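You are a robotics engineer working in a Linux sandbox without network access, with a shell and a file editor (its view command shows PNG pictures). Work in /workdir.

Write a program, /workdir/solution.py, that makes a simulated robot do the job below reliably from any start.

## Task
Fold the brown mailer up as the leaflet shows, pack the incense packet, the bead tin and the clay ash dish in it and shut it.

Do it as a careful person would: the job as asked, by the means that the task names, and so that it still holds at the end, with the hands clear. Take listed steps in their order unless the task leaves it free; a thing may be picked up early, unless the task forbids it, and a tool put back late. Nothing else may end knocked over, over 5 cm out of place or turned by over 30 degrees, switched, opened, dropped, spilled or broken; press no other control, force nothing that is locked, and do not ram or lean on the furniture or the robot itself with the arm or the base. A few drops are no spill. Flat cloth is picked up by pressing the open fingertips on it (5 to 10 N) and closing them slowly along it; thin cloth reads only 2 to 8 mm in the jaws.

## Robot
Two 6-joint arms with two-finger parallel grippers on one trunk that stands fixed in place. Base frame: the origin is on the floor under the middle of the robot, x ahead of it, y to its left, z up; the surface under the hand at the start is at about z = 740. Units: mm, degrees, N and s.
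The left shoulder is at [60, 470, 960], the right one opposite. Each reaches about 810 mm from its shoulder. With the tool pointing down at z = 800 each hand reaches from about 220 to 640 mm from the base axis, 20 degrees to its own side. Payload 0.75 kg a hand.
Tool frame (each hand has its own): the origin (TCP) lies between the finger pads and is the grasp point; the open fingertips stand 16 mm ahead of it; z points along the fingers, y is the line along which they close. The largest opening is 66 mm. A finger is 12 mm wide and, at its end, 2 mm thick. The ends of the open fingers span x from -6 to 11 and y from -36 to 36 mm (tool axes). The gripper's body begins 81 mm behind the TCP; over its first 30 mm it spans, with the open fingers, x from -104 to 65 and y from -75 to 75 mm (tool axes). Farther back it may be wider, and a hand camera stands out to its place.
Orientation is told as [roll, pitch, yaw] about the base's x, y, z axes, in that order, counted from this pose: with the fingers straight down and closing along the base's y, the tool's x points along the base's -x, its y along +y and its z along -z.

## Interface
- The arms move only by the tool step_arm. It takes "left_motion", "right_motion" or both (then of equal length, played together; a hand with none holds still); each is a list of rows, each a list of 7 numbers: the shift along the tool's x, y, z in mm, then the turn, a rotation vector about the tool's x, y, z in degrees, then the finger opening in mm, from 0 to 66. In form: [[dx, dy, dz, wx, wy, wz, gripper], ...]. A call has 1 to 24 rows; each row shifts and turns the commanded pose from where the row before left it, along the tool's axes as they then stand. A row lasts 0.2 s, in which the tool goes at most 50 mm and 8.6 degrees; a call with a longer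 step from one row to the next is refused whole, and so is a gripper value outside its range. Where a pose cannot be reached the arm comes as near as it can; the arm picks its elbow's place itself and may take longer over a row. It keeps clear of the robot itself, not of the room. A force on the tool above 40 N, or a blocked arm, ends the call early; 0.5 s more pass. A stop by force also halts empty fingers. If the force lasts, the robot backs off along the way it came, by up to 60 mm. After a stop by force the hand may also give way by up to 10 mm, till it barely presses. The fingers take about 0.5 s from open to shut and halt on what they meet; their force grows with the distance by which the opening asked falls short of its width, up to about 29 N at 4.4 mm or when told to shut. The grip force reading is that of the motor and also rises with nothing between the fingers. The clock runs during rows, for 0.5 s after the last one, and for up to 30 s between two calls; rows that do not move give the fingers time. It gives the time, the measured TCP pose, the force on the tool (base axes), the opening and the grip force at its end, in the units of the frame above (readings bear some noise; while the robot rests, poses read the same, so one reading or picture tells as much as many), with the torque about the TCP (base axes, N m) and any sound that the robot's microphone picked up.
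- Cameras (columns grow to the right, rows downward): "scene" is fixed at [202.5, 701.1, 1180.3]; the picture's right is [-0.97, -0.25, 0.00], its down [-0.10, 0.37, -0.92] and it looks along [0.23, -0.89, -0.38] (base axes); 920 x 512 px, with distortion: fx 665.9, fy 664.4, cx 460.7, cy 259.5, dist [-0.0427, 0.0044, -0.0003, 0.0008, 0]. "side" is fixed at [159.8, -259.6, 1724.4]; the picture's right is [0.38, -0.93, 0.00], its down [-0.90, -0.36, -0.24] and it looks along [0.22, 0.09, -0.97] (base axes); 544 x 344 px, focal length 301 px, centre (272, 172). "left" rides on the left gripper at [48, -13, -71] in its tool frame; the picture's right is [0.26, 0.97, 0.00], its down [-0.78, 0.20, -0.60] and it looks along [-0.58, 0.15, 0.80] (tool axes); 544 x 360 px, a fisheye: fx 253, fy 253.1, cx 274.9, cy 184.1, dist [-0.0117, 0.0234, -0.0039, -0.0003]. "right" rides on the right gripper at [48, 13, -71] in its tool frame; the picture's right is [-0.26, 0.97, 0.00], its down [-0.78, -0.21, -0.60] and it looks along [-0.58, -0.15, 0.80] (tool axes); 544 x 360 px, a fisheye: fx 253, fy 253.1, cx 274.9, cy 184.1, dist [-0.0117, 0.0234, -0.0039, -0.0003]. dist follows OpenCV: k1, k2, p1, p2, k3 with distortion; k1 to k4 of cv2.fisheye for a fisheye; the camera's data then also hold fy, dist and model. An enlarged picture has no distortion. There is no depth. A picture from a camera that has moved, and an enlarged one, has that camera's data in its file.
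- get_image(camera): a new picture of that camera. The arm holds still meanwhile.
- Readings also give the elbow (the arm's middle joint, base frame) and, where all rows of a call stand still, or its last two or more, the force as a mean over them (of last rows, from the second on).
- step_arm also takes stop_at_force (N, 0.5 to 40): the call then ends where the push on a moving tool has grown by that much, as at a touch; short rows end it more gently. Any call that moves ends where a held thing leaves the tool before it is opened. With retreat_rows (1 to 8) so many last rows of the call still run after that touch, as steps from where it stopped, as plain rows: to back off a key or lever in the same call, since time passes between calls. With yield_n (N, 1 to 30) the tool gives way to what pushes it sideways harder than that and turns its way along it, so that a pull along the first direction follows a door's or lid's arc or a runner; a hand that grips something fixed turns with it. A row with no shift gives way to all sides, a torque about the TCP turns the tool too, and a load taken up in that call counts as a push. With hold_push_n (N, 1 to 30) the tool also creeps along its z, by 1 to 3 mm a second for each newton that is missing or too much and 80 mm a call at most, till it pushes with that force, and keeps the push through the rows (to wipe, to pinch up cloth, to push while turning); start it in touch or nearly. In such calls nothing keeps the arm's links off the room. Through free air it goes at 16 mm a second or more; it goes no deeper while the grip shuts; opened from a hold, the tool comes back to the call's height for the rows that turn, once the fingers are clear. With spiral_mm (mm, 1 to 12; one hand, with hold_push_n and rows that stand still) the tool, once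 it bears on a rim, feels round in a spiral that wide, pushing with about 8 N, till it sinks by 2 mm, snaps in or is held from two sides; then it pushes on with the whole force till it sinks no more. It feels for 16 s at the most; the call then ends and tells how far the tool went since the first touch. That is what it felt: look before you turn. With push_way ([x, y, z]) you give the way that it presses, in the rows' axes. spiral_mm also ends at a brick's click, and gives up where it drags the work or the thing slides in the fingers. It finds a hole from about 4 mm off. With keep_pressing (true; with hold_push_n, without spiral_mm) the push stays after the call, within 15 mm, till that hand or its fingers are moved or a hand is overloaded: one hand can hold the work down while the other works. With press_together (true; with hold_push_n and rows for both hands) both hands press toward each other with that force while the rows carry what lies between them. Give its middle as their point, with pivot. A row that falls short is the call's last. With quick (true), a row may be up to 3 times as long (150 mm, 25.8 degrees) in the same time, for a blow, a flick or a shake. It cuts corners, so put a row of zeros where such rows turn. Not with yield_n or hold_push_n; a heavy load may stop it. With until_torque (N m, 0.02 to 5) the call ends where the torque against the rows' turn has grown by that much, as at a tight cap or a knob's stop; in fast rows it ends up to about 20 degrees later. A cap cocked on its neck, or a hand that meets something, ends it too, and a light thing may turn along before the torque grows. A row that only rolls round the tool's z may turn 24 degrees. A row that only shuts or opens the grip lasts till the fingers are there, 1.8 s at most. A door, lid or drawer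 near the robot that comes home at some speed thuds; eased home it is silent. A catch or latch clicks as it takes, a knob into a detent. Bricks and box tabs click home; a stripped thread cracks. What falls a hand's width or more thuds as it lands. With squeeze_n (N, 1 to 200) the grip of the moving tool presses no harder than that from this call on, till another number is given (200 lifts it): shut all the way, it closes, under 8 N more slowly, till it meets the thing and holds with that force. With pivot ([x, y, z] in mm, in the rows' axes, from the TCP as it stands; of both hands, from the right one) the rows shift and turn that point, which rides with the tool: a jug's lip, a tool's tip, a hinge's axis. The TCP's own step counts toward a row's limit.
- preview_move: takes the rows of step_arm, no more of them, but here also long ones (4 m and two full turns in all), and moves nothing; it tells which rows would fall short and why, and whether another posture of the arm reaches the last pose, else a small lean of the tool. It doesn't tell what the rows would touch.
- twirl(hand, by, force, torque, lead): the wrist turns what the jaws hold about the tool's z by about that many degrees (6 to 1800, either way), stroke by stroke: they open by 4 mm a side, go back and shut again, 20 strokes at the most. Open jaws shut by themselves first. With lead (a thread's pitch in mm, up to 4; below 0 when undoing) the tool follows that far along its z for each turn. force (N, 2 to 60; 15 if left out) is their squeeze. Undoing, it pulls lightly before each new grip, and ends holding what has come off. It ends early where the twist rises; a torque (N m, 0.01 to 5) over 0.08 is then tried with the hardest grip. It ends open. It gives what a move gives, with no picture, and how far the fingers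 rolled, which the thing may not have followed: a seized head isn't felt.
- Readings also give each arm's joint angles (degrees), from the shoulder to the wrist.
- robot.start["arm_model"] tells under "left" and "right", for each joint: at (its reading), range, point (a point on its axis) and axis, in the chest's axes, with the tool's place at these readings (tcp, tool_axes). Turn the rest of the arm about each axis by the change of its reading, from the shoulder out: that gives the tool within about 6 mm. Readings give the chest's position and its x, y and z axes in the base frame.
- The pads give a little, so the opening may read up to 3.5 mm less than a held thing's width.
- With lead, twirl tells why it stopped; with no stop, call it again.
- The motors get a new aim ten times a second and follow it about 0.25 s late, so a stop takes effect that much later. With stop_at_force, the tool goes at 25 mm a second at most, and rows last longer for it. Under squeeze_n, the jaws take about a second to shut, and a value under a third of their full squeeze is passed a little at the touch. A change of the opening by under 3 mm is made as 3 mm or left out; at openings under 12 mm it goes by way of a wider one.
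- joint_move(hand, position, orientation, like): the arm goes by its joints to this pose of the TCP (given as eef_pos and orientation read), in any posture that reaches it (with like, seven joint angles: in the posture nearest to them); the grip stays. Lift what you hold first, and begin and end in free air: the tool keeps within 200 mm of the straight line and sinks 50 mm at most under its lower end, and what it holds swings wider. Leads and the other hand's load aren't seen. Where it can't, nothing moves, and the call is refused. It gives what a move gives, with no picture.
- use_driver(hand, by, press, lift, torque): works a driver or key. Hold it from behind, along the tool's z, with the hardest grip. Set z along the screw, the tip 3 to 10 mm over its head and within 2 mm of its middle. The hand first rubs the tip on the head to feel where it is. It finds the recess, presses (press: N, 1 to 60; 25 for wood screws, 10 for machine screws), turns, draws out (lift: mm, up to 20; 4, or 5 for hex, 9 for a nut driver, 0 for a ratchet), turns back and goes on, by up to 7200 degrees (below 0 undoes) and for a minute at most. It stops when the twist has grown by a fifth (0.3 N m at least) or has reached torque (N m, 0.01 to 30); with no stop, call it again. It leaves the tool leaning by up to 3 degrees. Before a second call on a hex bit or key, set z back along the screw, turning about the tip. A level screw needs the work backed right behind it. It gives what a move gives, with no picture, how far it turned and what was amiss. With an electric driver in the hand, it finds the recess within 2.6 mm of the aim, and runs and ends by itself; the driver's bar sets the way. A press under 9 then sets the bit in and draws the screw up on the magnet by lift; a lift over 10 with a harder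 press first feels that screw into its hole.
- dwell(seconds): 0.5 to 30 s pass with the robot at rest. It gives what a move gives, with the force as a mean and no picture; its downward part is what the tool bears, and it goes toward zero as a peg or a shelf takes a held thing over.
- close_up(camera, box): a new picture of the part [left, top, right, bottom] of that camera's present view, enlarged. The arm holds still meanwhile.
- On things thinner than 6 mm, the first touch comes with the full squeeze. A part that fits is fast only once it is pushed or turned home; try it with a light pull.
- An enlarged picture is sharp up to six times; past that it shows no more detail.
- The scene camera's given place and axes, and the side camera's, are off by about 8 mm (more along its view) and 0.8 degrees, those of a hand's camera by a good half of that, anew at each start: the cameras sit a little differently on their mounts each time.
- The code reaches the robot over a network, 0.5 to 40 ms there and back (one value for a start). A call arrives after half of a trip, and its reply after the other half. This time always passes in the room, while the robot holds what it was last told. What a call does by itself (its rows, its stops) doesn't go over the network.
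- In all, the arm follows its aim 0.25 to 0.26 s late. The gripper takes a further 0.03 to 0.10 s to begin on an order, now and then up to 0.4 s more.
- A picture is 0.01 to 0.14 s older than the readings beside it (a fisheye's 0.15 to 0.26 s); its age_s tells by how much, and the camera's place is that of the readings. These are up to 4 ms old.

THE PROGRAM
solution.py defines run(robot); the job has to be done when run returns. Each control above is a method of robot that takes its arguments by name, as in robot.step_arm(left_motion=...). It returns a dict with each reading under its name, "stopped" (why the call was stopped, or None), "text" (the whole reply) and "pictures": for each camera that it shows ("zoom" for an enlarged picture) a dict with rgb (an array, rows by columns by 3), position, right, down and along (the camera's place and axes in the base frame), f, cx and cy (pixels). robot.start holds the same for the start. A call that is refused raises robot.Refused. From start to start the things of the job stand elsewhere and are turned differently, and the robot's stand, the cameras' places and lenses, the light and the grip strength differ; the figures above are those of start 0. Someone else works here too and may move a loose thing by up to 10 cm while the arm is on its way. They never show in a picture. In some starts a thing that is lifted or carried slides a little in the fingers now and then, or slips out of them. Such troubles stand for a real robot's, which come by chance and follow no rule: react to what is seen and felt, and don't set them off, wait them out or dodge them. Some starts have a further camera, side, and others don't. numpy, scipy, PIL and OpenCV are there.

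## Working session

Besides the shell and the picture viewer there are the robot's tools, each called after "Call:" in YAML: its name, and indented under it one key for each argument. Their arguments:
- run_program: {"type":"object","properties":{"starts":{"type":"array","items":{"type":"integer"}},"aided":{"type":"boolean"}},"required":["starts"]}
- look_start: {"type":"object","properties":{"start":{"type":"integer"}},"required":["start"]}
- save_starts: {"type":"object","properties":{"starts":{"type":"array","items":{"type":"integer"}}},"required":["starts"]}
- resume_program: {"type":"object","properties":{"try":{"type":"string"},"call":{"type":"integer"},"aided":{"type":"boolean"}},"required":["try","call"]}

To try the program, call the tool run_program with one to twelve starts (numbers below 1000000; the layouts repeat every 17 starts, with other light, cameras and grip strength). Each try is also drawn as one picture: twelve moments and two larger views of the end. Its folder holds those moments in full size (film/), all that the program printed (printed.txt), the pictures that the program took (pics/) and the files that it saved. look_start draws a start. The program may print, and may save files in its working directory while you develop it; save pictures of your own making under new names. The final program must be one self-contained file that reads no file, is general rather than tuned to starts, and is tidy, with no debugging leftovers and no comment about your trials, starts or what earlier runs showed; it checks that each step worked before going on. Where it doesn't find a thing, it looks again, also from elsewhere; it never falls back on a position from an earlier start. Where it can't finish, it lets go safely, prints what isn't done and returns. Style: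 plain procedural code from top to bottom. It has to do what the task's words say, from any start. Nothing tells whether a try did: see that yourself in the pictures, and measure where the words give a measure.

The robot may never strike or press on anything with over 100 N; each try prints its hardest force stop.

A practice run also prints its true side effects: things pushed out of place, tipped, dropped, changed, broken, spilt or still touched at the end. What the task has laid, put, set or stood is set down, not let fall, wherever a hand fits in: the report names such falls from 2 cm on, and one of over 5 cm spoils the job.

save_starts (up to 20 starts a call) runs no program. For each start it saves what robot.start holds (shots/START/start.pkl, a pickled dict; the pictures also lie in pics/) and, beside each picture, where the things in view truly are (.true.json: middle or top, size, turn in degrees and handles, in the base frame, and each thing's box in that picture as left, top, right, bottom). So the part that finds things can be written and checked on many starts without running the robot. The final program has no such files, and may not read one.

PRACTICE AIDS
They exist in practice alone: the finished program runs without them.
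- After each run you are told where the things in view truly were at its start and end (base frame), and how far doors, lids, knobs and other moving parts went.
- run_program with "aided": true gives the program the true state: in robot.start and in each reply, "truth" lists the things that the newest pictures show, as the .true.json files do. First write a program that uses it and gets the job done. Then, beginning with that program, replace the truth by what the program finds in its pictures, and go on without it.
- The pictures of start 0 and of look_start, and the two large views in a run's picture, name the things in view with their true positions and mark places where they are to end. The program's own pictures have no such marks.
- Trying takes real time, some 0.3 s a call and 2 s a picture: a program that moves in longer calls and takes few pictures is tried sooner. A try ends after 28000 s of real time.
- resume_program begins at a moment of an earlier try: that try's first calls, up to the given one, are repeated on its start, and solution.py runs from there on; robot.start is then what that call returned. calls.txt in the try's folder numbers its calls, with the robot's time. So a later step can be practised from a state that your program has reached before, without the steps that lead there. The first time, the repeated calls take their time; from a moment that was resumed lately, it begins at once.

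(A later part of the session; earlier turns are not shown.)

```bash
cd /workdir && sed -n 1,330p work.py
```

```text
from fit import *

# ---------------------------------------------------------------- working in the mailer's frame

def placed_station(job, p, R, grip, push=NO_PUSH):
    return job.origin + job.frame @ np.asarray(p, float), job.frame @ R, grip, job.frame @ np.asarray(push, float)


def box_path(job, hand, stations, step=25.0):
    return line_path(job, hand, [placed_station(job, *station) for station in stations], step)


def move(job, hand, stations, step=25.0, rest=0, **options):
    """Take the fingertips through stations of (tip, axes, opening[, push]) in the mailer's frame."""
    path = box_path(job, hand, stations, step)
    play(job, {hand: path + path[-1:] * rest}, **options)


def approach(job, hand, p, R, grip, away):
    """Swing a hand to a place some way off a pose, then bring it there straight and exactly."""
    travel(job, hand, *placed_station(job, np.add(p, away), R, grip)[:3])
    arrive(job, hand, box_path(job, hand, [(p, R, grip)]))


def box_pose(job, hand):
    """The aim of a hand's fingertips, in the mailer's frame."""
    p, R = aim_pose(job, hand)
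    return job.frame.T @ (p - job.origin), job.frame.T @ R


def leave(job, hand, *shifts):
    """Take a hand straight away by some shifts in the mailer's frame."""
    p, R = box_pose(job, hand)
    move(job, hand, [(q, R, job.arm[hand].grip) for q in p + np.cumsum(shifts, 0)])


def tool(along, closing, camera=-Y):
    """Tool axes, of the two that point and close alike, with the hand's camera more to the given side."""
    R = axes(along, closing)
    return R if R[:, 0] @ camera > 0 else axes(along, -np.asarray(closing))


def inward(hand, tilt, swing=0.0):
    """The way the fingers point when the hand leans out to its own side, swung about the upright toward the lid."""
    return -np.array([SIDE[hand] * sin(tilt) * cos(swing), sin(tilt) * sin(swing), cos(tilt)])


def hold_down(job, hand, x, y, R, force=20, grip=0):
    """Press the fingertips on flat card, so that the mailer stays where it is."""
    p = np.array([SIDE[hand] * x, y, CARD + np.abs(R[2]) @ [5, 2, 0]])
    approach(job, hand, p + 5 * Z, R, grip, 60 * Z - 30 * R[:, 2])
    move(job, hand, [(p, R, grip), (p, R, grip, -force * Z)], step=6)


def level(job, hand):
    """Roll a hand that presses with two fingertips till both bear alike; on one alone the mailer would pivot."""
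    arm = job.arm[hand]
    for _ in range(7):
        torque, (p, R) = job.frame[:, 0] @ job.reply[hand + "_wrist_torque"], box_pose(job, hand)
        job.probe(("level", round(torque, 2)))
        if abs(torque) < 0.33:
            return
        move(job, hand, [(p, turn(X, 0.8 * torque) @ R, arm.grip, job.frame.T @ arm.push)])


def let_go(job, hand):
    """Take a hand off the mailer, if it holds it."""
    take, (p, R), grip = job.holds.pop(hand, None), box_pose(job, hand), job.arm[hand].grip
    if take in (hold_side, hold_lid):
        move(job, hand, [(p, R, 0)] + [(p, R, 30)] * 3 + [(p - max(60, 95 - p[2]) * R[:, 2], R, 30)], squeeze_n=200)
    elif take:
        move(job, hand, [(p, R, grip), (p + 8 * Z, R, grip)], step=6)
        leave(job, hand, 40 * Z - 50 * R[:, 2])


def holding(job, hand, take):
    """Whether a hand has taken hold of the mailer in a given way, and has not slid off since."""
    return job.holds.get(hand) is take and np.linalg.norm(aim_pose(job, hand)[0] - tip_pose(job, hand)[0]) < 18


def hold(job, hand, take, alone=True):
    """Have a hand hold the mailer in a given way; only then does the other let go."""
    if not holding(job, hand, take):
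        let_go(job, hand)
        take(job, hand)
        job.holds[hand] = take
    if alone:
        let_go(job, OTHER[hand])


def back_off(job):
    """After trouble, open the fingers a little and take both hands away the way they point."""
    for hand in sorted(SIDE, key=lambda hand: hand in job.holds):
        for share in (1, 0.5, 0.25):
            try:
                p, R = box_pose(job, hand)
                if hand in job.holds:
                    let_go(job, hand)
                elif p[2] < 260:
                    grip = min(66, max(24, job.reply[hand + "_opening"] + 8))
                    way = share * np.clip(115 - p[2], 70, 115) * unit(0.2 * Z - R[:, 2])
                    move(job, hand, [(p, R, grip)] * 3 + [(p + way, R, grip)], step=15, squeeze_n=200)
                break
            except Failed:
                continue
    park(job, *SIDE)


def slide(job, lie):
    """Slide the mailer to a new lie with the hands that hold it, and let go."""
    count = int(max(np.linalg.norm((lie - job.lie)[:2]) / 10, abs(lie[2] - job.lie[2]) / 4)) + 2
    paths = {}
    for hand in job.holds:
        p, R = box_pose(job, hand)
        push = (-3 if job.holds[hand] is hold_side else -8) * Z
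        poses = [(origin + frame @ p, frame @ R) for origin, frame in map(lie_frame, np.linspace(job.lie, lie, count))]
        stations = [(b, axes_there, job.arm[hand].grip, push + (2.5 * unit(b - a + 1e-6) if k else 0))
                    for k, ((a, _), (b, axes_there)) in enumerate(zip(poses[:1] + poses, poses))]
        paths[hand] = line_path(job, hand, stations, 40)
    play(job, paths)
    set_lie(job, lie)
    for hand in SIDE:
        let_go(job, hand)


def drag(job, lie):
    """Slide the flat blank to a new lie with a hand pressed on each outer wall."""
    for hand, s in SIDE.items():
        ways = [(origin + frame @ [125 * s, 0, CARD + 1], frame @ job.frame.T)
                for origin, frame in map(lie_frame, np.linspace(job.lie, lie, 8))]
        R = min((turn(Z, share * (job.lie[2] - lie[2])) @ leaning(hand, tilt, 35, 0)
                 for tilt in (8, 16, 24, 32, 0) for share in (0.5, 0, 1)),
                key=lambda R: sum(discomfort(tip_joints(hand, tip + up * Z, swung @ R)) for tip, swung in ways
                                  for up in (0, 70)))
        hold_down(job, hand, 125, 0, job.frame.T @ R, force=8)
        job.holds[hand] = hold_down
    slide(job, lie)


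def pry(job, hand, pivot, out, length, angle):
    """Tip up a flap that lies flat: one fingertip presses at its crease while the other grips its far edge.

    The turn begins slowly, so that the far fingertip comes free of the table and slides up to the edge in time.
    """
    grip, pivot, press = min(66.0, length + 6), np.array([*pivot, CARD]), -26 * Z
    flat = -np.degrees((CARD - 0.5) / grip)

    def pose(angle, width):
        across = out * cos(angle) + Z * sin(angle)
        return pivot + across * width / 2, tool(out * sin(angle) - Z * cos(angle), across, -Y - 0.1 * SIDE[hand] * X)

    p, R = pose(flat, grip)
    approach(job, hand, p + 6 * Z, R, grip, 50 * Z)
    move(job, hand, [(p, R, grip), (p, R, grip, press)], step=5)
    job.probe(('pry', 'press', hand, out))
    move(job, hand, [(*pose(flat + a, length), length - 15, press) for a in (0,) * 6 + (0.3, 0.6, 0.9, 1.2)],
         squeeze_n=13)
    width = job.reply[hand + "_opening"]
    job.probe(('pry', 'shut', hand, out))
    caught = abs(width - length) < 9 and job.reply[hand + "_grip_force"] > 4
    if not caught:
        angle = flat
    move(job, hand, [(*pose(a, width), length - 15, press) for a in np.linspace(flat + 1.2, angle, 7)[1:]], step=10)
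    job.probe(('pry', 'up', hand, out))
    width = job.reply[hand + "_opening"]
    caught = caught and width > length - 10
    grip = min(66.0, width + 5)
    p, R = pose(angle, grip)
    move(job, hand, [(*pose(angle, width), grip, press), (p, R, grip, press / 3), (p + 3 * Z, R, grip)], step=10,
         rest=1, squeeze_n=200)
    leave(job, hand, 15 * Z - 20 * R[:, 2])
    return caught


def between(keys, value):
    """The row of a table that belongs to a value of its first column, read between the rows."""
    keys = np.array(keys, float)
    return [np.interp(value, keys[:, 0], column) for column in keys.T[1:]]


def finger_at(point, R, facing, grip=66):
    """The pose in which the tip of one open finger is at a point, with its inner face turned a given way."""
    return point + grip / 2 * R[:, 1] * np.sign(R[:, 1] @ facing), R, grip


def swing(job, hand, pose, first, last, step=12):
    move(job, hand, [pose(a) for a in np.linspace(first, last, int(abs(last - first) / 6) + 2)], step=step)


def behind_back_wall(angle):
    """The left hand's pose with one open finger behind the back wall, as that stands at an angle."""
    tilt, swung, roll = between([(18, 65, 0, 12), (50, 71, 5, 45), (70, 71, 16, 66), (90, 69, 27, 84),
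                                 (110, 64, 40, 104), (144, 55, 55, 123)], angle)
    facing = turn(X, roll) @ Z
    touch = np.array([-74, 54, CARD / 2]) + turn(X, angle) @ [0, 50, -CARD / 2]
    return finger_at(touch, tool(inward("left", tilt, swung), facing, -Y - Z), facing)


def behind_front_wall(angle, lift=0.0, grip=66):
    """The left hand's pose with one open finger carrying the front wall, the base tipped up by lift."""
    lean = angle + lift
    way = np.array([0, -cos(lean), sin(lean)])
    crease = np.array([-40, 54 - 108 * cos(lift), CARD / 2 + 108 * sin(lift)]) + CARD / 2 * np.cross(X, way)
    if lean < 90:
        touch = crease + 63 * way - np.interp(lean, [15, 50, 90], [12, 25, 15 + lift / 4]) * Z
    else:
        touch = crease + (48 - lift / 4) * way
    return finger_at(touch, tool(inward("left", lift / 4), Y, X), Y, grip)


def on_back_ear(angle, grip=0):
    """The left hand's pose with the flat back ear between its fingers, as the back wall stands at an angle."""
    up = turn(X, angle) @ Y
    return np.array([-106, 54, CARD / 2]) + 32 * up, tool(X * sin(45) - up * cos(45), np.cross(X, up), -X), grip


def crease(job, hand, pose, push, seconds=8):
    """Keep a flap pressed over for a while, so that its crease takes the bend."""
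    move(job, hand, [(*pose, push)], step=10)
    job.robot.dwell(seconds=seconds)


def hold_outer_wall(job, hand):
    """Press an outer wall on the table with two fingertips, first rocking it down if it is tipped up."""
    R, s = tool(inward(hand, 40), Y, SIDE[hand] * X), SIDE[hand]
    lift = max(job.angles.pop("base", 0) + 20, 35)

    def pose(angle):
        return np.array([142 * s, 87 - 95 * cos(angle), CARD + 3 + 95 * sin(angle)]), R, 66

    travel(job, hand, *placed_station(job, *pose(lift))[:3])
    swing(job, hand, pose, lift, 3)
    move(job, hand, [pose(0), (*pose(0), -26 * Z)], step=6)
    level(job, hand)


def hold_back_wall(job, hand):
    """Press the back wall on the table while it still lies flat."""
    hold_down(job, hand, 72, 100, axes(inward(hand, 35, 15), turn(Z, 200) @ X))


def tip_base(job):
    """By the front wall tip up the base and rock it down again, so that the back wall comes off the table."""
    def pose(lift):
        return behind_front_wall(np.interp(lift, [0, 12, 70], [18, 32, 40]), lift)

    p, R, grip = pose(0)
    approach(job, "left", p - 8 * Y, R, grip, 50 * Z)
    swing(job, "left", pose, 0, 77)
    job.robot.dwell(seconds=4)
    swing(job, "left", pose, 77, 36)
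    leave(job, "left", [-30, -10, 60])
    job.angles.update(base=35, back=35, front=22)
    hold(job, "right", hold_outer_wall)


def raise_front_wall(job, angle):
    p, R, grip = behind_front_wall(angle)
    approach(job, "left", p - 8 * Y, R, grip, 50 * Z)
    swing(job, "left", behind_front_wall, angle, 138)
    crease(job, "left", behind_front_wall(145), 25 * np.array([0, sin(20), -cos(20)]))
    job.probe("front")
    swing(job, "left", behind_front_wall, 134, 70)
    leave(job, "left", [-20, 0, 70])


def lift_back_wall(job):
    p, R, grip = on_back_ear(50, 50)
    approach(job, "left", p, R, grip, -60 * R[:, 2])
    move(job, "left", [(p, R, 0)], rest=4, squeeze_n=200)
    swing(job, "left", on_back_ear, 50, 104)
    job.robot.dwell(seconds=4)
    swing(job, "left", on_back_ear, 104, 60)
    p, R, grip = on_back_ear(60, 30)
    move(job, "left", [(p, R, grip), (p, R, grip), (p - 50 * R[:, 2], R, grip)])


def raise_back_wall(job, angle):
    p, R, grip = behind_back_wall(angle - 18)
    approach(job, "left", p - 75 * X, R, grip, 20 * Z)
    move(job, "left", [(p, R, grip)], step=12)
    swing(job, "left", behind_back_wall, angle - 18, 138)
    crease(job, "left", behind_back_wall(145), 20 * np.array([0, -sin(15), -cos(15)]))
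    job.probe("back")
    swing(job, "left", behind_back_wall, 134, 66)
    leave(job, "left", [-90, 10, 20])


def behind_ear(hand, wall, wall_angle, angle):
    """A pose with one fingertip low on an ear's outer face; a push higher up would bend the wall instead."""
    name, s, end = "%s %s ear" % (hand, wall), SIDE[hand], 1 if wall == "back" else -1
    R, p = panel_poses({wall: wall_angle, name: max(angle, -10)})[name]
    short = max(-10 - angle, 0) * 0.7
    keys = {"back": [(10, 50, 22, 40), (60, 50, 10, 22), (90, 50, -2, 20), (125, 50, -12, 0)],
            "front": [(10, 48, -14, 40), (60, 48, -8, 22), (90, 48, -5, 20), (125, 48, 0, 0)]}
    tilt, swung, grip = between(keys[wall], angle)
    along = inward(hand, tilt, swung)
    hand_axes = tool(along, np.cross(along, Z), -Z)
    off = CARD / 2 + abs(R[:, 2] @ hand_axes[:, 0]) * 5.5
    return finger_at(p + R @ [130 * s, 68 * end, -off] + short * end * Y, hand_axes, -end * Y, grip + short)


def fold_ear(job, hand, wall, wall_angle, reach=148):
    """Sweep an ear inward, well past its place."""
    s = SIDE[hand]

    def pose(angle):
        return behind_ear(hand, wall, wall_angle, angle)

    p, R, grip = pose(-46)
    approach(job, hand, p, R, grip, 50 * s * X + 20 * Z)
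    swing(job, hand, pose, -46, 40)
    job.probe(wall)
    swing(job, hand, pose, 40, reach)
    crease(job, hand, pose(reach), -1.0 * s * X)
    job.probe(wall)
    swing(job, hand, pose, reach, 125)
    leave(job, hand, 25 * s * X + 3 * Z, 55 * s * X + 25 * Z)


def square_front_wall(job):
    """Push the front wall upright again, till its ears stand on the floor."""
    def pose(angle):
        return behind_front_wall(angle, grip=40)

    approach(job, "left", *pose(70), 45 * Z)
    swing(job, "left", pose, 70, 96, step=6)
    job.probe("front")
    swing(job, "left", pose, 96, 78)
    leave(job, "left", 70 * Z)
```

```bash
cd /workdir && sed -n 330,570p work.py; cat dev.py
```

```text
    leave(job, "left", 70 * Z)


def square_back_wall(job):
    """Push the back wall upright again with shut fingers, till its ears stand on the floor."""
    def pose(angle):
        return np.array([-76, 54, CARD / 2]) + turn(X, angle) @ [0, 50, -CARD / 2 - 2], behind_back_wall(105)[1], 0

    approach(job, "left", *pose(55), [-70, 25, 15])
    swing(job, "left", pose, 55, 95, step=6)
    job.probe("back")
    swing(job, "left", pose, 95, 72)
    leave(job, "left", [-85, 35, 25])


def hold_floor(job, hand):
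    """Press the mailer's floor down with one open finger, the hand astride the side wall on its own side."""
    R = tool(inward(hand, -3), X, Y)
    p, _, grip = finger_at(np.array([SIDE[hand] * 58, -18, CARD]), R, SIDE[hand] * X)
    approach(job, hand, p + 5 * Z, R, grip, 80 * Z)
    move(job, hand, [(p, R, grip), (p, R, grip, -18 * Z)], step=6)


def on_inner_wall(hand, outer, top, inner, reach):
    """A point on the outer face of an inner wall, some way from its crease."""
    R, p = panel_poses({hand + " outer": outer, hand + " top": top, hand + " inner": inner})[hand + " inner"]
    return p + R @ [SIDE[hand] * (163.2 + reach), -14, -CARD / 2]


def raise_side(job, hand):
    """Slip a finger under the tipped-up inner wall, and by it raise the outer wall and bend its top over."""
    s, R = SIDE[hand], tool(inward(hand, 55), X, -Y)
    start = np.array([240 * s, -14, 4.5])
    approach(job, hand, *finger_at(start, R, Z), 50 * Z)
    folds = [(outer, 3) for outer in range(5, 95, 8)] + [(91, top) for top in range(12, 60, 10)]
    stations = [finger_at(on_inner_wall(hand, outer, top, 14, 40), R, Z) for outer, top in folds]
    move(job, hand, [finger_at(start - 30 * s * X, R, Z)] + stations[:6], step=14)
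    job.probe("half")
    move(job, hand, stations[6:], step=14)
    job.probe("raised")
    job.robot.dwell(seconds=3)
    move(job, hand, stations[:5:-1])
    leave(job, hand, 50 * s * X + 30 * Z)


def astride(hand, x, z, out, tilt=0, push=0):
    """A pose with one fingertip in the box at x and z and the other outside the side wall, clear of the lid."""
    s, R = SIDE[hand], turn(X, 10) @ tool(inward(hand, tilt), X, Y)
    return (*finger_at(np.array([s * x, -8, z]), R, s * X, (out - x) / cos(tilt)), -push * Z)


ROLL = [(195, 92, 245, 12), (100, 96, 150, 12), (78, 91, 128, 12), (66, 80, 112, 12), (61, 68, 104, 12),
        (60, 59, 96, 12, 1), (59, 50, 94, 10, 2), (57, 39, 93.5, 8, 2), (56, 26, 94, 4, 2), (56, 12, 94, 0, 2),
        (56, 4, 94, 0, 4)]
ROLL_AGAIN = [(96, 100, 152, 15), (96, 78, 152, 15), (96, 64, 150, 15), (72, 65, 122, 15), (56, 66, 104, 15),
              (55, 64, 97, 14)]


def bent(job, hand):
    """By how much an inner wall is bent against its outer wall."""
    return job.angles[hand + " top"] + job.angles[hand + " inner"]


def roll_side(job, hand):
    """Sweep the inner wall over the ears with one finger, down to the floor, while the other comes down outside."""
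    stations = [astride(hand, *station) for station in (ROLL_AGAIN + ROLL[5:] if bent(job, hand) > 90 else ROLL)]
    approach(job, hand, *stations[0][:3], 40 * Z)
    move(job, hand, stations[1:3], step=14)
    move(job, hand, stations[3:], step=6)
    job.probe("down")


def clamp_side(job, hand):
    """Pinch a rolled side shut at its foot, which grips the ears in it, and press the mailer on the table."""
    move(job, hand, [astride(hand, 84, 4, 94.5, 0, 4)], step=2, squeeze_n=200)
    p, R = astride(hand, 85, 4, 95)[:2]
    move(job, hand, [(p, R, 0, -4 * Z)], rest=3)
    move(job, hand, [(p, R, 0, -20 * Z)], squeeze_n=9)
    job.probe("clamped")


def seat_side(job, hand, clicks):
    """From the clamp, take the side higher up and wipe it down till its tabs have clicked into their slots."""
    p, R = astride(hand, 85, 4, 95)[:2]
    for squeeze in (9, 14, 22):
        move(job, hand, [(p, R, 0), (p, R, 14), (p, R, 14), (p + 13 * Z, R, 14)], step=6)
        move(job, hand, [(p + 13 * Z, R, 0)], rest=5, squeeze_n=squeeze)
        move(job, hand, [(p + 11 * Z, R, 0, -10 * Z), (p, R, 0, -20 * Z)], step=3, rest=1)
        if job.clicks > clicks:
            return
    raise Failed("the tabs of the %s side did not click home" % hand)


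def hold_side(job, hand):
    """Pinch a finished side from above, higher than what lies in the box, and press it on the table."""
    p, R = astride(hand, 84, 34, 96)[:2]
    approach(job, hand, p, R, 30, -55 * R[:, 2])
    move(job, hand, [(p, R, 0)], rest=4, squeeze_n=16)
    if not 5 < job.reply[hand + "_opening"] < 14:
        raise Failed("the %s hand did not catch the side" % hand)
    move(job, hand, [(p, R, 0, -12 * Z)])


# ---------------------------------------------------------------- the lid

def lid_pose(name, **angles):
    """The turn and shift of a panel of the lid, with the mailer folded up."""
    return panel_poses({"back": 89, **{key.replace("_", " "): angle for key, angle in angles.items()}})[name]


def from_side(hand, tilt, swung=0):
    """Tool axes for a hand that reaches in from its own side, closing level."""
    along = inward(hand, tilt, swung)
    return tool(along, np.cross(along, Z), -Z)


def over_flap(hand):
    """A pose with the standing tuck flap between the fingers, taken from above."""
    R, p = lid_pose("flap")
    return p + R @ [8 * SIDE[hand], 250, 0], tool(inward(hand, 25), Y, SIDE[hand] * X), 0


def on_flap(hand, angle, grip=0):
    """A pose with a corner of the tuck flap between the fingers."""
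    s, (R, p) = SIDE[hand], lid_pose("flap", flap=angle)
    return p + R @ [58 * s, 254, 0], R @ tool([-s * cos(8), -sin(8), 0], Z, Y), grip


def round_wing(hand, angle):
    """A pose with the front finger's tip on the outer face of a wing, and the other finger behind the lid."""
    s, (R, p) = SIDE[hand], lid_pose(hand + " wing", **{hand + "_wing": angle})
    swung, grip, push = between([(0, 30, 0, 0), (30, 26, 0, 0.8), (60, 12, 44, 1.4), (90, 0, 52, 2), (105, 0, 49, 2),
                                 (120, 0, 39, 2), (140, 0, 29, 1.6), (160, 0, 17, 1)], angle)
    return (*finger_at(p + R @ [122 * s, 174, -CARD / 2], from_side(hand, 70, swung), Y, grip),
            push * (R[:, 2] if angle < 100 else -s * X))


def round_corner(lid, flap, reach, push=0):
    """The left hand's pose with one fingertip on the tuck flap and the other, as far as it reaches, on the lid."""
    (R1, p1), (R2, p2) = lid_pose("lid", lid=lid), lid_pose("flap", lid=lid, flap=flap)
    R = turn(X, np.interp(lid, [10, 60], [0, 20])) @ tool(inward("left", 16), Y, X)
    touch, across = p2 + R2 @ [18, 222 + reach, -CARD / 2], R[:, 1] * np.sign(R[1, 1])
    grip = min(66, ((touch - p1) @ R1[:, 2] + CARD / 2 + 2) / -(across @ R1[:, 2]))
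    return *finger_at(touch, R, Y, grip), push * R2[:, 2]


CLOSING = [(0, 55, 38), (6, 76, 38), (14, 98, 38), (24, 114, 36), (38, 120, 33), (52, 120, 31), (62, 117, 29),
           (71, 112, 27)]


def on_side_top(hand):
    return np.array([88.5 * SIDE[hand], -6, 71.5]), from_side(hand, 67), 62


def hold_side_top(job, hand):
    """Press the mailer on the table with both fingers laid on the top of a side wall, clear of the lid's way."""
    p, R, grip = on_side_top(hand)
    approach(job, hand, p + 6 * Z, R, grip, 20 * Z - 40 * R[:, 2])
    move(job, hand, [(p, R, grip), (p, R, grip, -15 * Z)], step=6)
    level(job, hand)


def insist(job, hand, times=2):
    """Lead the commands by what the hand falls short of its aim, against something that yields."""
    arm = job.arm[hand]
    for _ in range(times):
        if np.linalg.norm(aim_pose(job, hand)[0] - tip_pose(job, hand)[0]) > 2.5:
            arm.drift = arm.drift + 0.8 * np.clip(arm.aim - true_joints(job, hand), -1.5, 1.5)
            play(job, {hand: [held_row(job, hand)]})


def pinch(job, hand, pose, depth):
    """Slide the open fingers over card and shut them on it."""
    p, R, _ = pose
    approach(job, hand, p, R, 44, -depth * R[:, 2])
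    move(job, hand, [(p, R, 0)], rest=4, squeeze_n=200)
    if not 1 < job.reply[hand + "_opening"] < 5:
        raise Failed("the %s hand did not catch the card" % hand)


def unpinch(job, hand, depth, grip=44):
    p, R = box_pose(job, hand)
    move(job, hand, [(p, R, grip)] * 3 + [(p - depth * R[:, 2], R, grip)])


def hold_lid(job, hand):
    """Take the tuck flap from above and press the mailer on the table through its lid."""
    pinch(job, hand, over_flap(hand), 60)
    move(job, hand, [(*over_flap(hand), -16 * Z)])


def fold_wing(job, hand, reach):
    """Sweep a wing round and squeeze it toward the lid, well past its place."""
    def pose(angle):
        return round_wing(hand, angle)

    approach(job, hand, *pose(-22)[:3], 50 * SIDE[hand] * X + 20 * Y + 20 * Z)
    for first, last in ((-22, 30), (30, 60), (60, 90), (90, 120), (120, reach)):
        swing(job, hand, pose, first, last)
    job.robot.dwell(seconds=8)
    swing(job, hand, pose, reach, 90)
    leave(job, hand, 60 * SIDE[hand] * X + 20 * Z)


def fold_flap(job, hand):
    """Take the tuck flap by a corner and bend it over."""
    def pose(angle):
        return (*on_flap(hand, angle), angle / 75 * Y)

    pinch(job, hand, on_flap(hand, 0), 70)
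    swing(job, hand, pose, 0, 100)
    job.robot.dwell(seconds=4)
    job.probe("flap")
    swing(job, hand, pose, 100, 56)
    unpinch(job, hand, 70, 30)


def tuck_flap(job):
    """Bring the lid down by its front corner, from where it stands, the tuck flap bent in behind the front wall."""
    stations = [station for station in CLOSING if station[0] > job.angles["lid"] - 8]
    lid, _, reach = stations[0]
    approach(job, "left", *round_corner(lid, min(job.angles["flap"], 100) - 20, reach)[:3], 30 * Z)
    for station in stations:
        move(job, "left", [round_corner(*station)], step=7)
        insist(job, "left")
        job.probe(station)


def on_lid(lid, along, push=0):
    """The left hand's pose with its rear fingertip on the lid and the other in front of the mailer."""
    R1, p1 = lid_pose("lid", lid=lid)
    R = turn(X, np.interp(lid, [65, 90], [20, 8])) @ tool(inward("left", 16), Y, X)
    return *finger_at(p1 + R1 @ [18, along, -CARD / 2 - 2], R, -Y), push * R1[:, 2]


def close_lid(job):
    """Press the lid home, and keep it down till its crease has taken the bend."""
    for station in ((71, 184, 1), (78, 188, 2), (84, 192, 3), (90, 195, 4), (90, 195, 10)):
        move(job, "left", [on_lid(*station)], step=7, rest=1)
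    job.robot.dwell(seconds=10)
import sys,pickle,os,glob,time,builtins,traceback
import core,box,see,route,fit,work,pack,steps
from steps import *
MODS=[sys.modules[m] for m in('core','box','see','route','fit','work','pack','steps')]
np.set_printoptions(precision=1,suppress=True,linewidth=220)
_log=[None];ROB=[None]
def print(*a,**k):
    if _log[0] is None: _log[0]=open('log.txt','a')
    builtins.print(*a,**k,file=_log[0],flush=True)
def _both(*a,**k):
    print('!! [%d]'%ROB[0].n,*a,**k);builtins.print(*a,**k)
for m in MODS: m.print=_both
class Rob:
    def __init__(s,r,n=0): s.r=r;s.n=n;s.start=r.start;s.Refused=r.Refused;s.last=r.start;s.T={};s.Tn={};ROB[0]=s
    def __getattr__(s,k):
        f=getattr(s.r,k)
        def g(**kw):
            o=f(**kw);s.n+=1;s.last=o
            if k in('get_image','close_up'):
                for t in o.get('truth',[]): s.T[t['name']]=t;s.Tn[t['name']]=s.n
            for l in o['text'].split('\n'):
                if 'sound' in l.lower() or 'click' in l or 'thud' in l or 'crack' in l: print('   [%d]'%s.n,l[:200])
            if k=='step_arm' and ('short' in o['text'] or 'reach' in o['text']): print('   [%d] SHORT'%s.n,[l[:200] for l in o['text'].split('\n') if 'short' in l or 'reach' in l])
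            if o.get('stopped'): print('   [%d] STOP'%s.n,o['stopped'][:110])
            return o
        return g
    def recent(s,back=8): return {k:t for k,t in s.T.items() if s.Tn[k]>s.n-back}
def mark(job,name):
    r=job.robot;job.robot=None;v=job.views;pb=job.__dict__.pop('probe',None)
    job.views=[SimpleNamespace(**{k:x for k,x in vars(w).items() if k!='camera'}) for w in v]
    pickle.dump((r.n,job),open('mark_%s.pkl'%name,'wb'));job.robot=r;job.views=v;job.probe=pb
    print('== mark',name,'call',r.n,'t',job.reply['time'],'cpu %.0f'%time.process_time())
def resume(robot,run,name):
    n,job=pickle.load(open(glob.glob('/workdir/runs/%s*/mark_%s.pkl'%(run,name))[0],'rb'))
    job.firm.add('base');job.__dict__.setdefault('handled',set());job.__dict__.setdefault('packed',{})
    for a in job.arm.values(): a.__dict__.setdefault('astray',0.)
    job.robot=Rob(robot,n);set_probe(job);return job
def W(job,p): return job.origin+job.frame@np.array(p,float)
def show(job,h,tag=''):
    p,R=tip_pose(job,h);a,A=aim_pose(job,h);r=job.reply
    print(tag,h[0],'aim',job.frame.T@(a-job.origin),'at',job.frame.T@(p-job.origin),'rot %.1f'%np.linalg.norm(turn_vector(A.T@R)),'F',job.frame.T@r[h+'_wrist_force'],'g',r[h+'_opening'],r[h+'_grip_force'])
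LONG={'front':'front wall','back':'back wall','lid':'lid','flap':'tuck flap'}
for h in SIDE: LONG.update({h+' outer':h+' outer wall',h+' top':h+' wall top',h+' inner':h+' inner wall',h+' wing':h+' lid wing',h+' front ear':h+' front ear',h+' back ear':h+' back ear'})
def true_angles(T): return {k:T['brown mailer '+v]['now'] for k,v in LONG.items() if 'brown mailer '+v in T}
def sn(k): return k if ' ' not in k else ''.join(w[0] for w in k.split())
def brief(a): return ' '.join('%s=%.0f'%(sn(k),v) for k,v in a.items() if abs(v)>2.5)
def true_lie(T):
    m=T.get('brown mailer');return None if m is None else np.array([*m['centre'][:2],m['yaw']],float)
def peek(job,P,rad,name,cam='scene'):
    pic=job.fixed[cam];P=W(job,P);c=project(pic,P);s=pic['f']*rad/((P-pic['position'])@pic['along']);H,Wd=pic['rgb'].shape[:2]
    r=job.robot.close_up(camera=cam,box=[int(b) for b in [max(0,c[0]-s*Wd/H),max(0,c[1]-s),min(Wd,c[0]+s*Wd/H),min(H,c[1]+s)]])
    cv2.imwrite(name+'.png',r['pictures']['zoom']['rgb'][:,:,::-1]);print('  ',name,brief(true_angles(job.robot.recent(1))));return r
def set_probe(job,extra=None):
    def pr(t):
        r=job.robot
        if extra: extra(t)
        if not isinstance(t,tuple): return
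        if t[0]=='seen':
            th=t[1];T=r.recent(1)
            print('   [%d] seen'%r.n,th.name,th.place[:2],'%.2f'%th.score,*(['err',th.place[:2]-T[th.name]['centre'][:2],'%.0f'%((th.yaw-T[th.name]['yaw']+90)%180-90)] if th.name in T else []))
        elif t[0]=='things': print('   ',[(k,v.place[:2],round(float(v.score),2)) for k,v in t[1].items()])
        elif t[0]=='look':
            _,hand,unsure,found,share,sights=t;T=r.recent(3*len(sights)+2);A=true_angles(T);tl=true_lie(T);F=dict(zip(HINGES,found[3:]))
            who=(['-']+[f.name for f in traceback.extract_stack() if f.filename.endswith('steps.py') and f.name not in('persist','folded','run')])[-1]
            print('[%d t%.0f] %s %s%d %.2f'%(r.n,job.reply['time'],who,hand[0],len(sights),share),found[:3],*(['err',found[:3]-tl,'tilt',T['brown mailer']['tilt']] if tl is not None else []),
                  ' '.join('%s=%.0f'%(sn(k),F[k])+('/%.0f'%A[k] if k in A else '') for k in HINGES if k in unsure or k in A and abs(A[k]-F[k])>9))
            pickle.dump(dict(who=who,cams=[s.camera for s in sights],hands=[s.hands for s in sights],prior=np.r_[job.lie,[job.angles.get(k,0) for k in HINGES]],firm=set(job.firm),unsure=unsure,found=found,share=share,true=tl,angles=A),open('look_%04d.pkl'%r.n,'wb'))
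        elif t[0]=='dragged':
            tl=true_lie(r.recent(20));print('   [%d] dragged'%r.n,t[1],*(['err',t[1]-tl] if tl is not None else []))
        elif t[0]=='packed':
            T=r.recent(4);o,F=lie_frame(true_lie(T)) if 'brown mailer' in T else (job.origin,job.frame)
            print('   [%d] packed'%r.n,*['%s %s %.0f s%.2f'%(h.name[:4],in_mailer_frame(job,h.place)[:2],(h.yaw-job.lie[2])%180,h.score)+(' / %s %.0f tilt %.0f;'%(F.T@(np.array(T[h.name]['centre'])-o),(T[h.name]['yaw']-job.lie[2])%180,T[h.name]['tilt']) if h.name in T else ';') for h in t[1]])
        elif t[0]=='pry':
            _,w,h,out=t;q=job.reply
            print('   PRY',h[0],'front' if out[1] else 'inner',w,'T%.2f w%.1f gf%.0f'%(job.frame@np.cross(Z,out)@q[h+'_wrist_torque'],q[h+'_opening'],q[h+'_grip_force']),end='\n' if w=='up' else '')
        elif t[0] in('level','set'): print('   [%d]'%r.n,t[0],*['%.2f'%x for x in t[1:]])
    job.probe=pr
_new_sight=fit.new_sight
def _ns(camera,hands):
    s=_new_sight(camera,hands);s.hands=hands;return s
fit.new_sight=_ns
_play=core.play
def play(job,paths,**k):
    try: return _play(job,paths,**k)
    finally: pickle.dump((job.robot.n,[f.name for f in traceback.extract_stack() if '/workdir/' in f.filename][2:-1],{h:(job.frame.T@(aim_pose(job,h)[0]-job.origin),job.frame.T@(tip_pose(job,h)[0]-job.origin),job.frame.T@job.reply[h+'_wrist_force'],job.frame.T@job.reply[h+'_wrist_torque'],job.reply[h+'_opening'],job.reply[h+'_grip_force']) for h in SIDE} if job.frame is not None else None),open('trace.pkl','ab'))
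for m in MODS: m.play=play
def stages(job,first=0,last=99):
    for k,(what,f) in list(enumerate(STAGES))[first:last]:
        try: f(job)
        except (Failed,job.robot.Refused) as e:
            print('FAILED',what,repr(e));print(traceback.format_exc(limit=-4));mark(job,'fail');give_up(job);builtins.print('FAILED',what,e);return
        mark(job,f.__name__)
    builtins.print('DONE')
def fresh(robot):
    robot=Rob(robot);job=new_job(robot);job.fixed=robot.start['pictures'];set_probe(job);return job
def census(job,tag):
    r=job.robot.close_up(camera='scene',box=[380,180,860,450]);T=job.robot.recent(1)
    if 'brown mailer' not in T: print('CENSUS',tag,'none');return
    o,F=lie_frame(true_lie(T));A=true_angles(T)
    print('CENSUS',tag,' '.join('%s=%.1f'%(sn(k),A[k]) for k in('left wing','right wing','lid','flap') if k in A),*['%s %s %.0f'%(k[:4],(F.T@(np.array(T[k]['centre'])-o)),(T[k]['yaw']-T['brown mailer']['yaw'])%180) for k in SIZES if k in T])
_tuck=steps.tuck_flap
def _t(job):
    census(job,'pre');_tuck(job)
steps.tuck_flap=_t
def lid_watch(job):
    def extra(t):
        if isinstance(t,tuple) and isinstance(t[0],int) and len(t)==3:
            r=job.robot.close_up(camera='scene',box=[380,180,860,450]);T=job.robot.recent(1);m=T.get('brown mailer')
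            print('LID',t,brief({k:v for k,v in true_angles(T).items() if k in('lid','flap','left wing','right wing','right top','left top','back','front')}),*([np.array(m['centre'])-job.origin,m['yaw']-job.lie[2],'tilt',m['tilt']] if m else []))
            for h in SIDE: show(job,h,'      ')
    set_probe(job,extra)
_flap=steps.turn_in_flap
def _f(job):
    if not hasattr(job,'pre_flap'):
        job.pre_flap=1;lid_watch(job)
    return _flap(job)
steps.turn_in_flap=_f
_tip=steps.tip_base
def _tb(job):
    mark(job,'tip');_tip(job)
steps.tip_base=_tb
```

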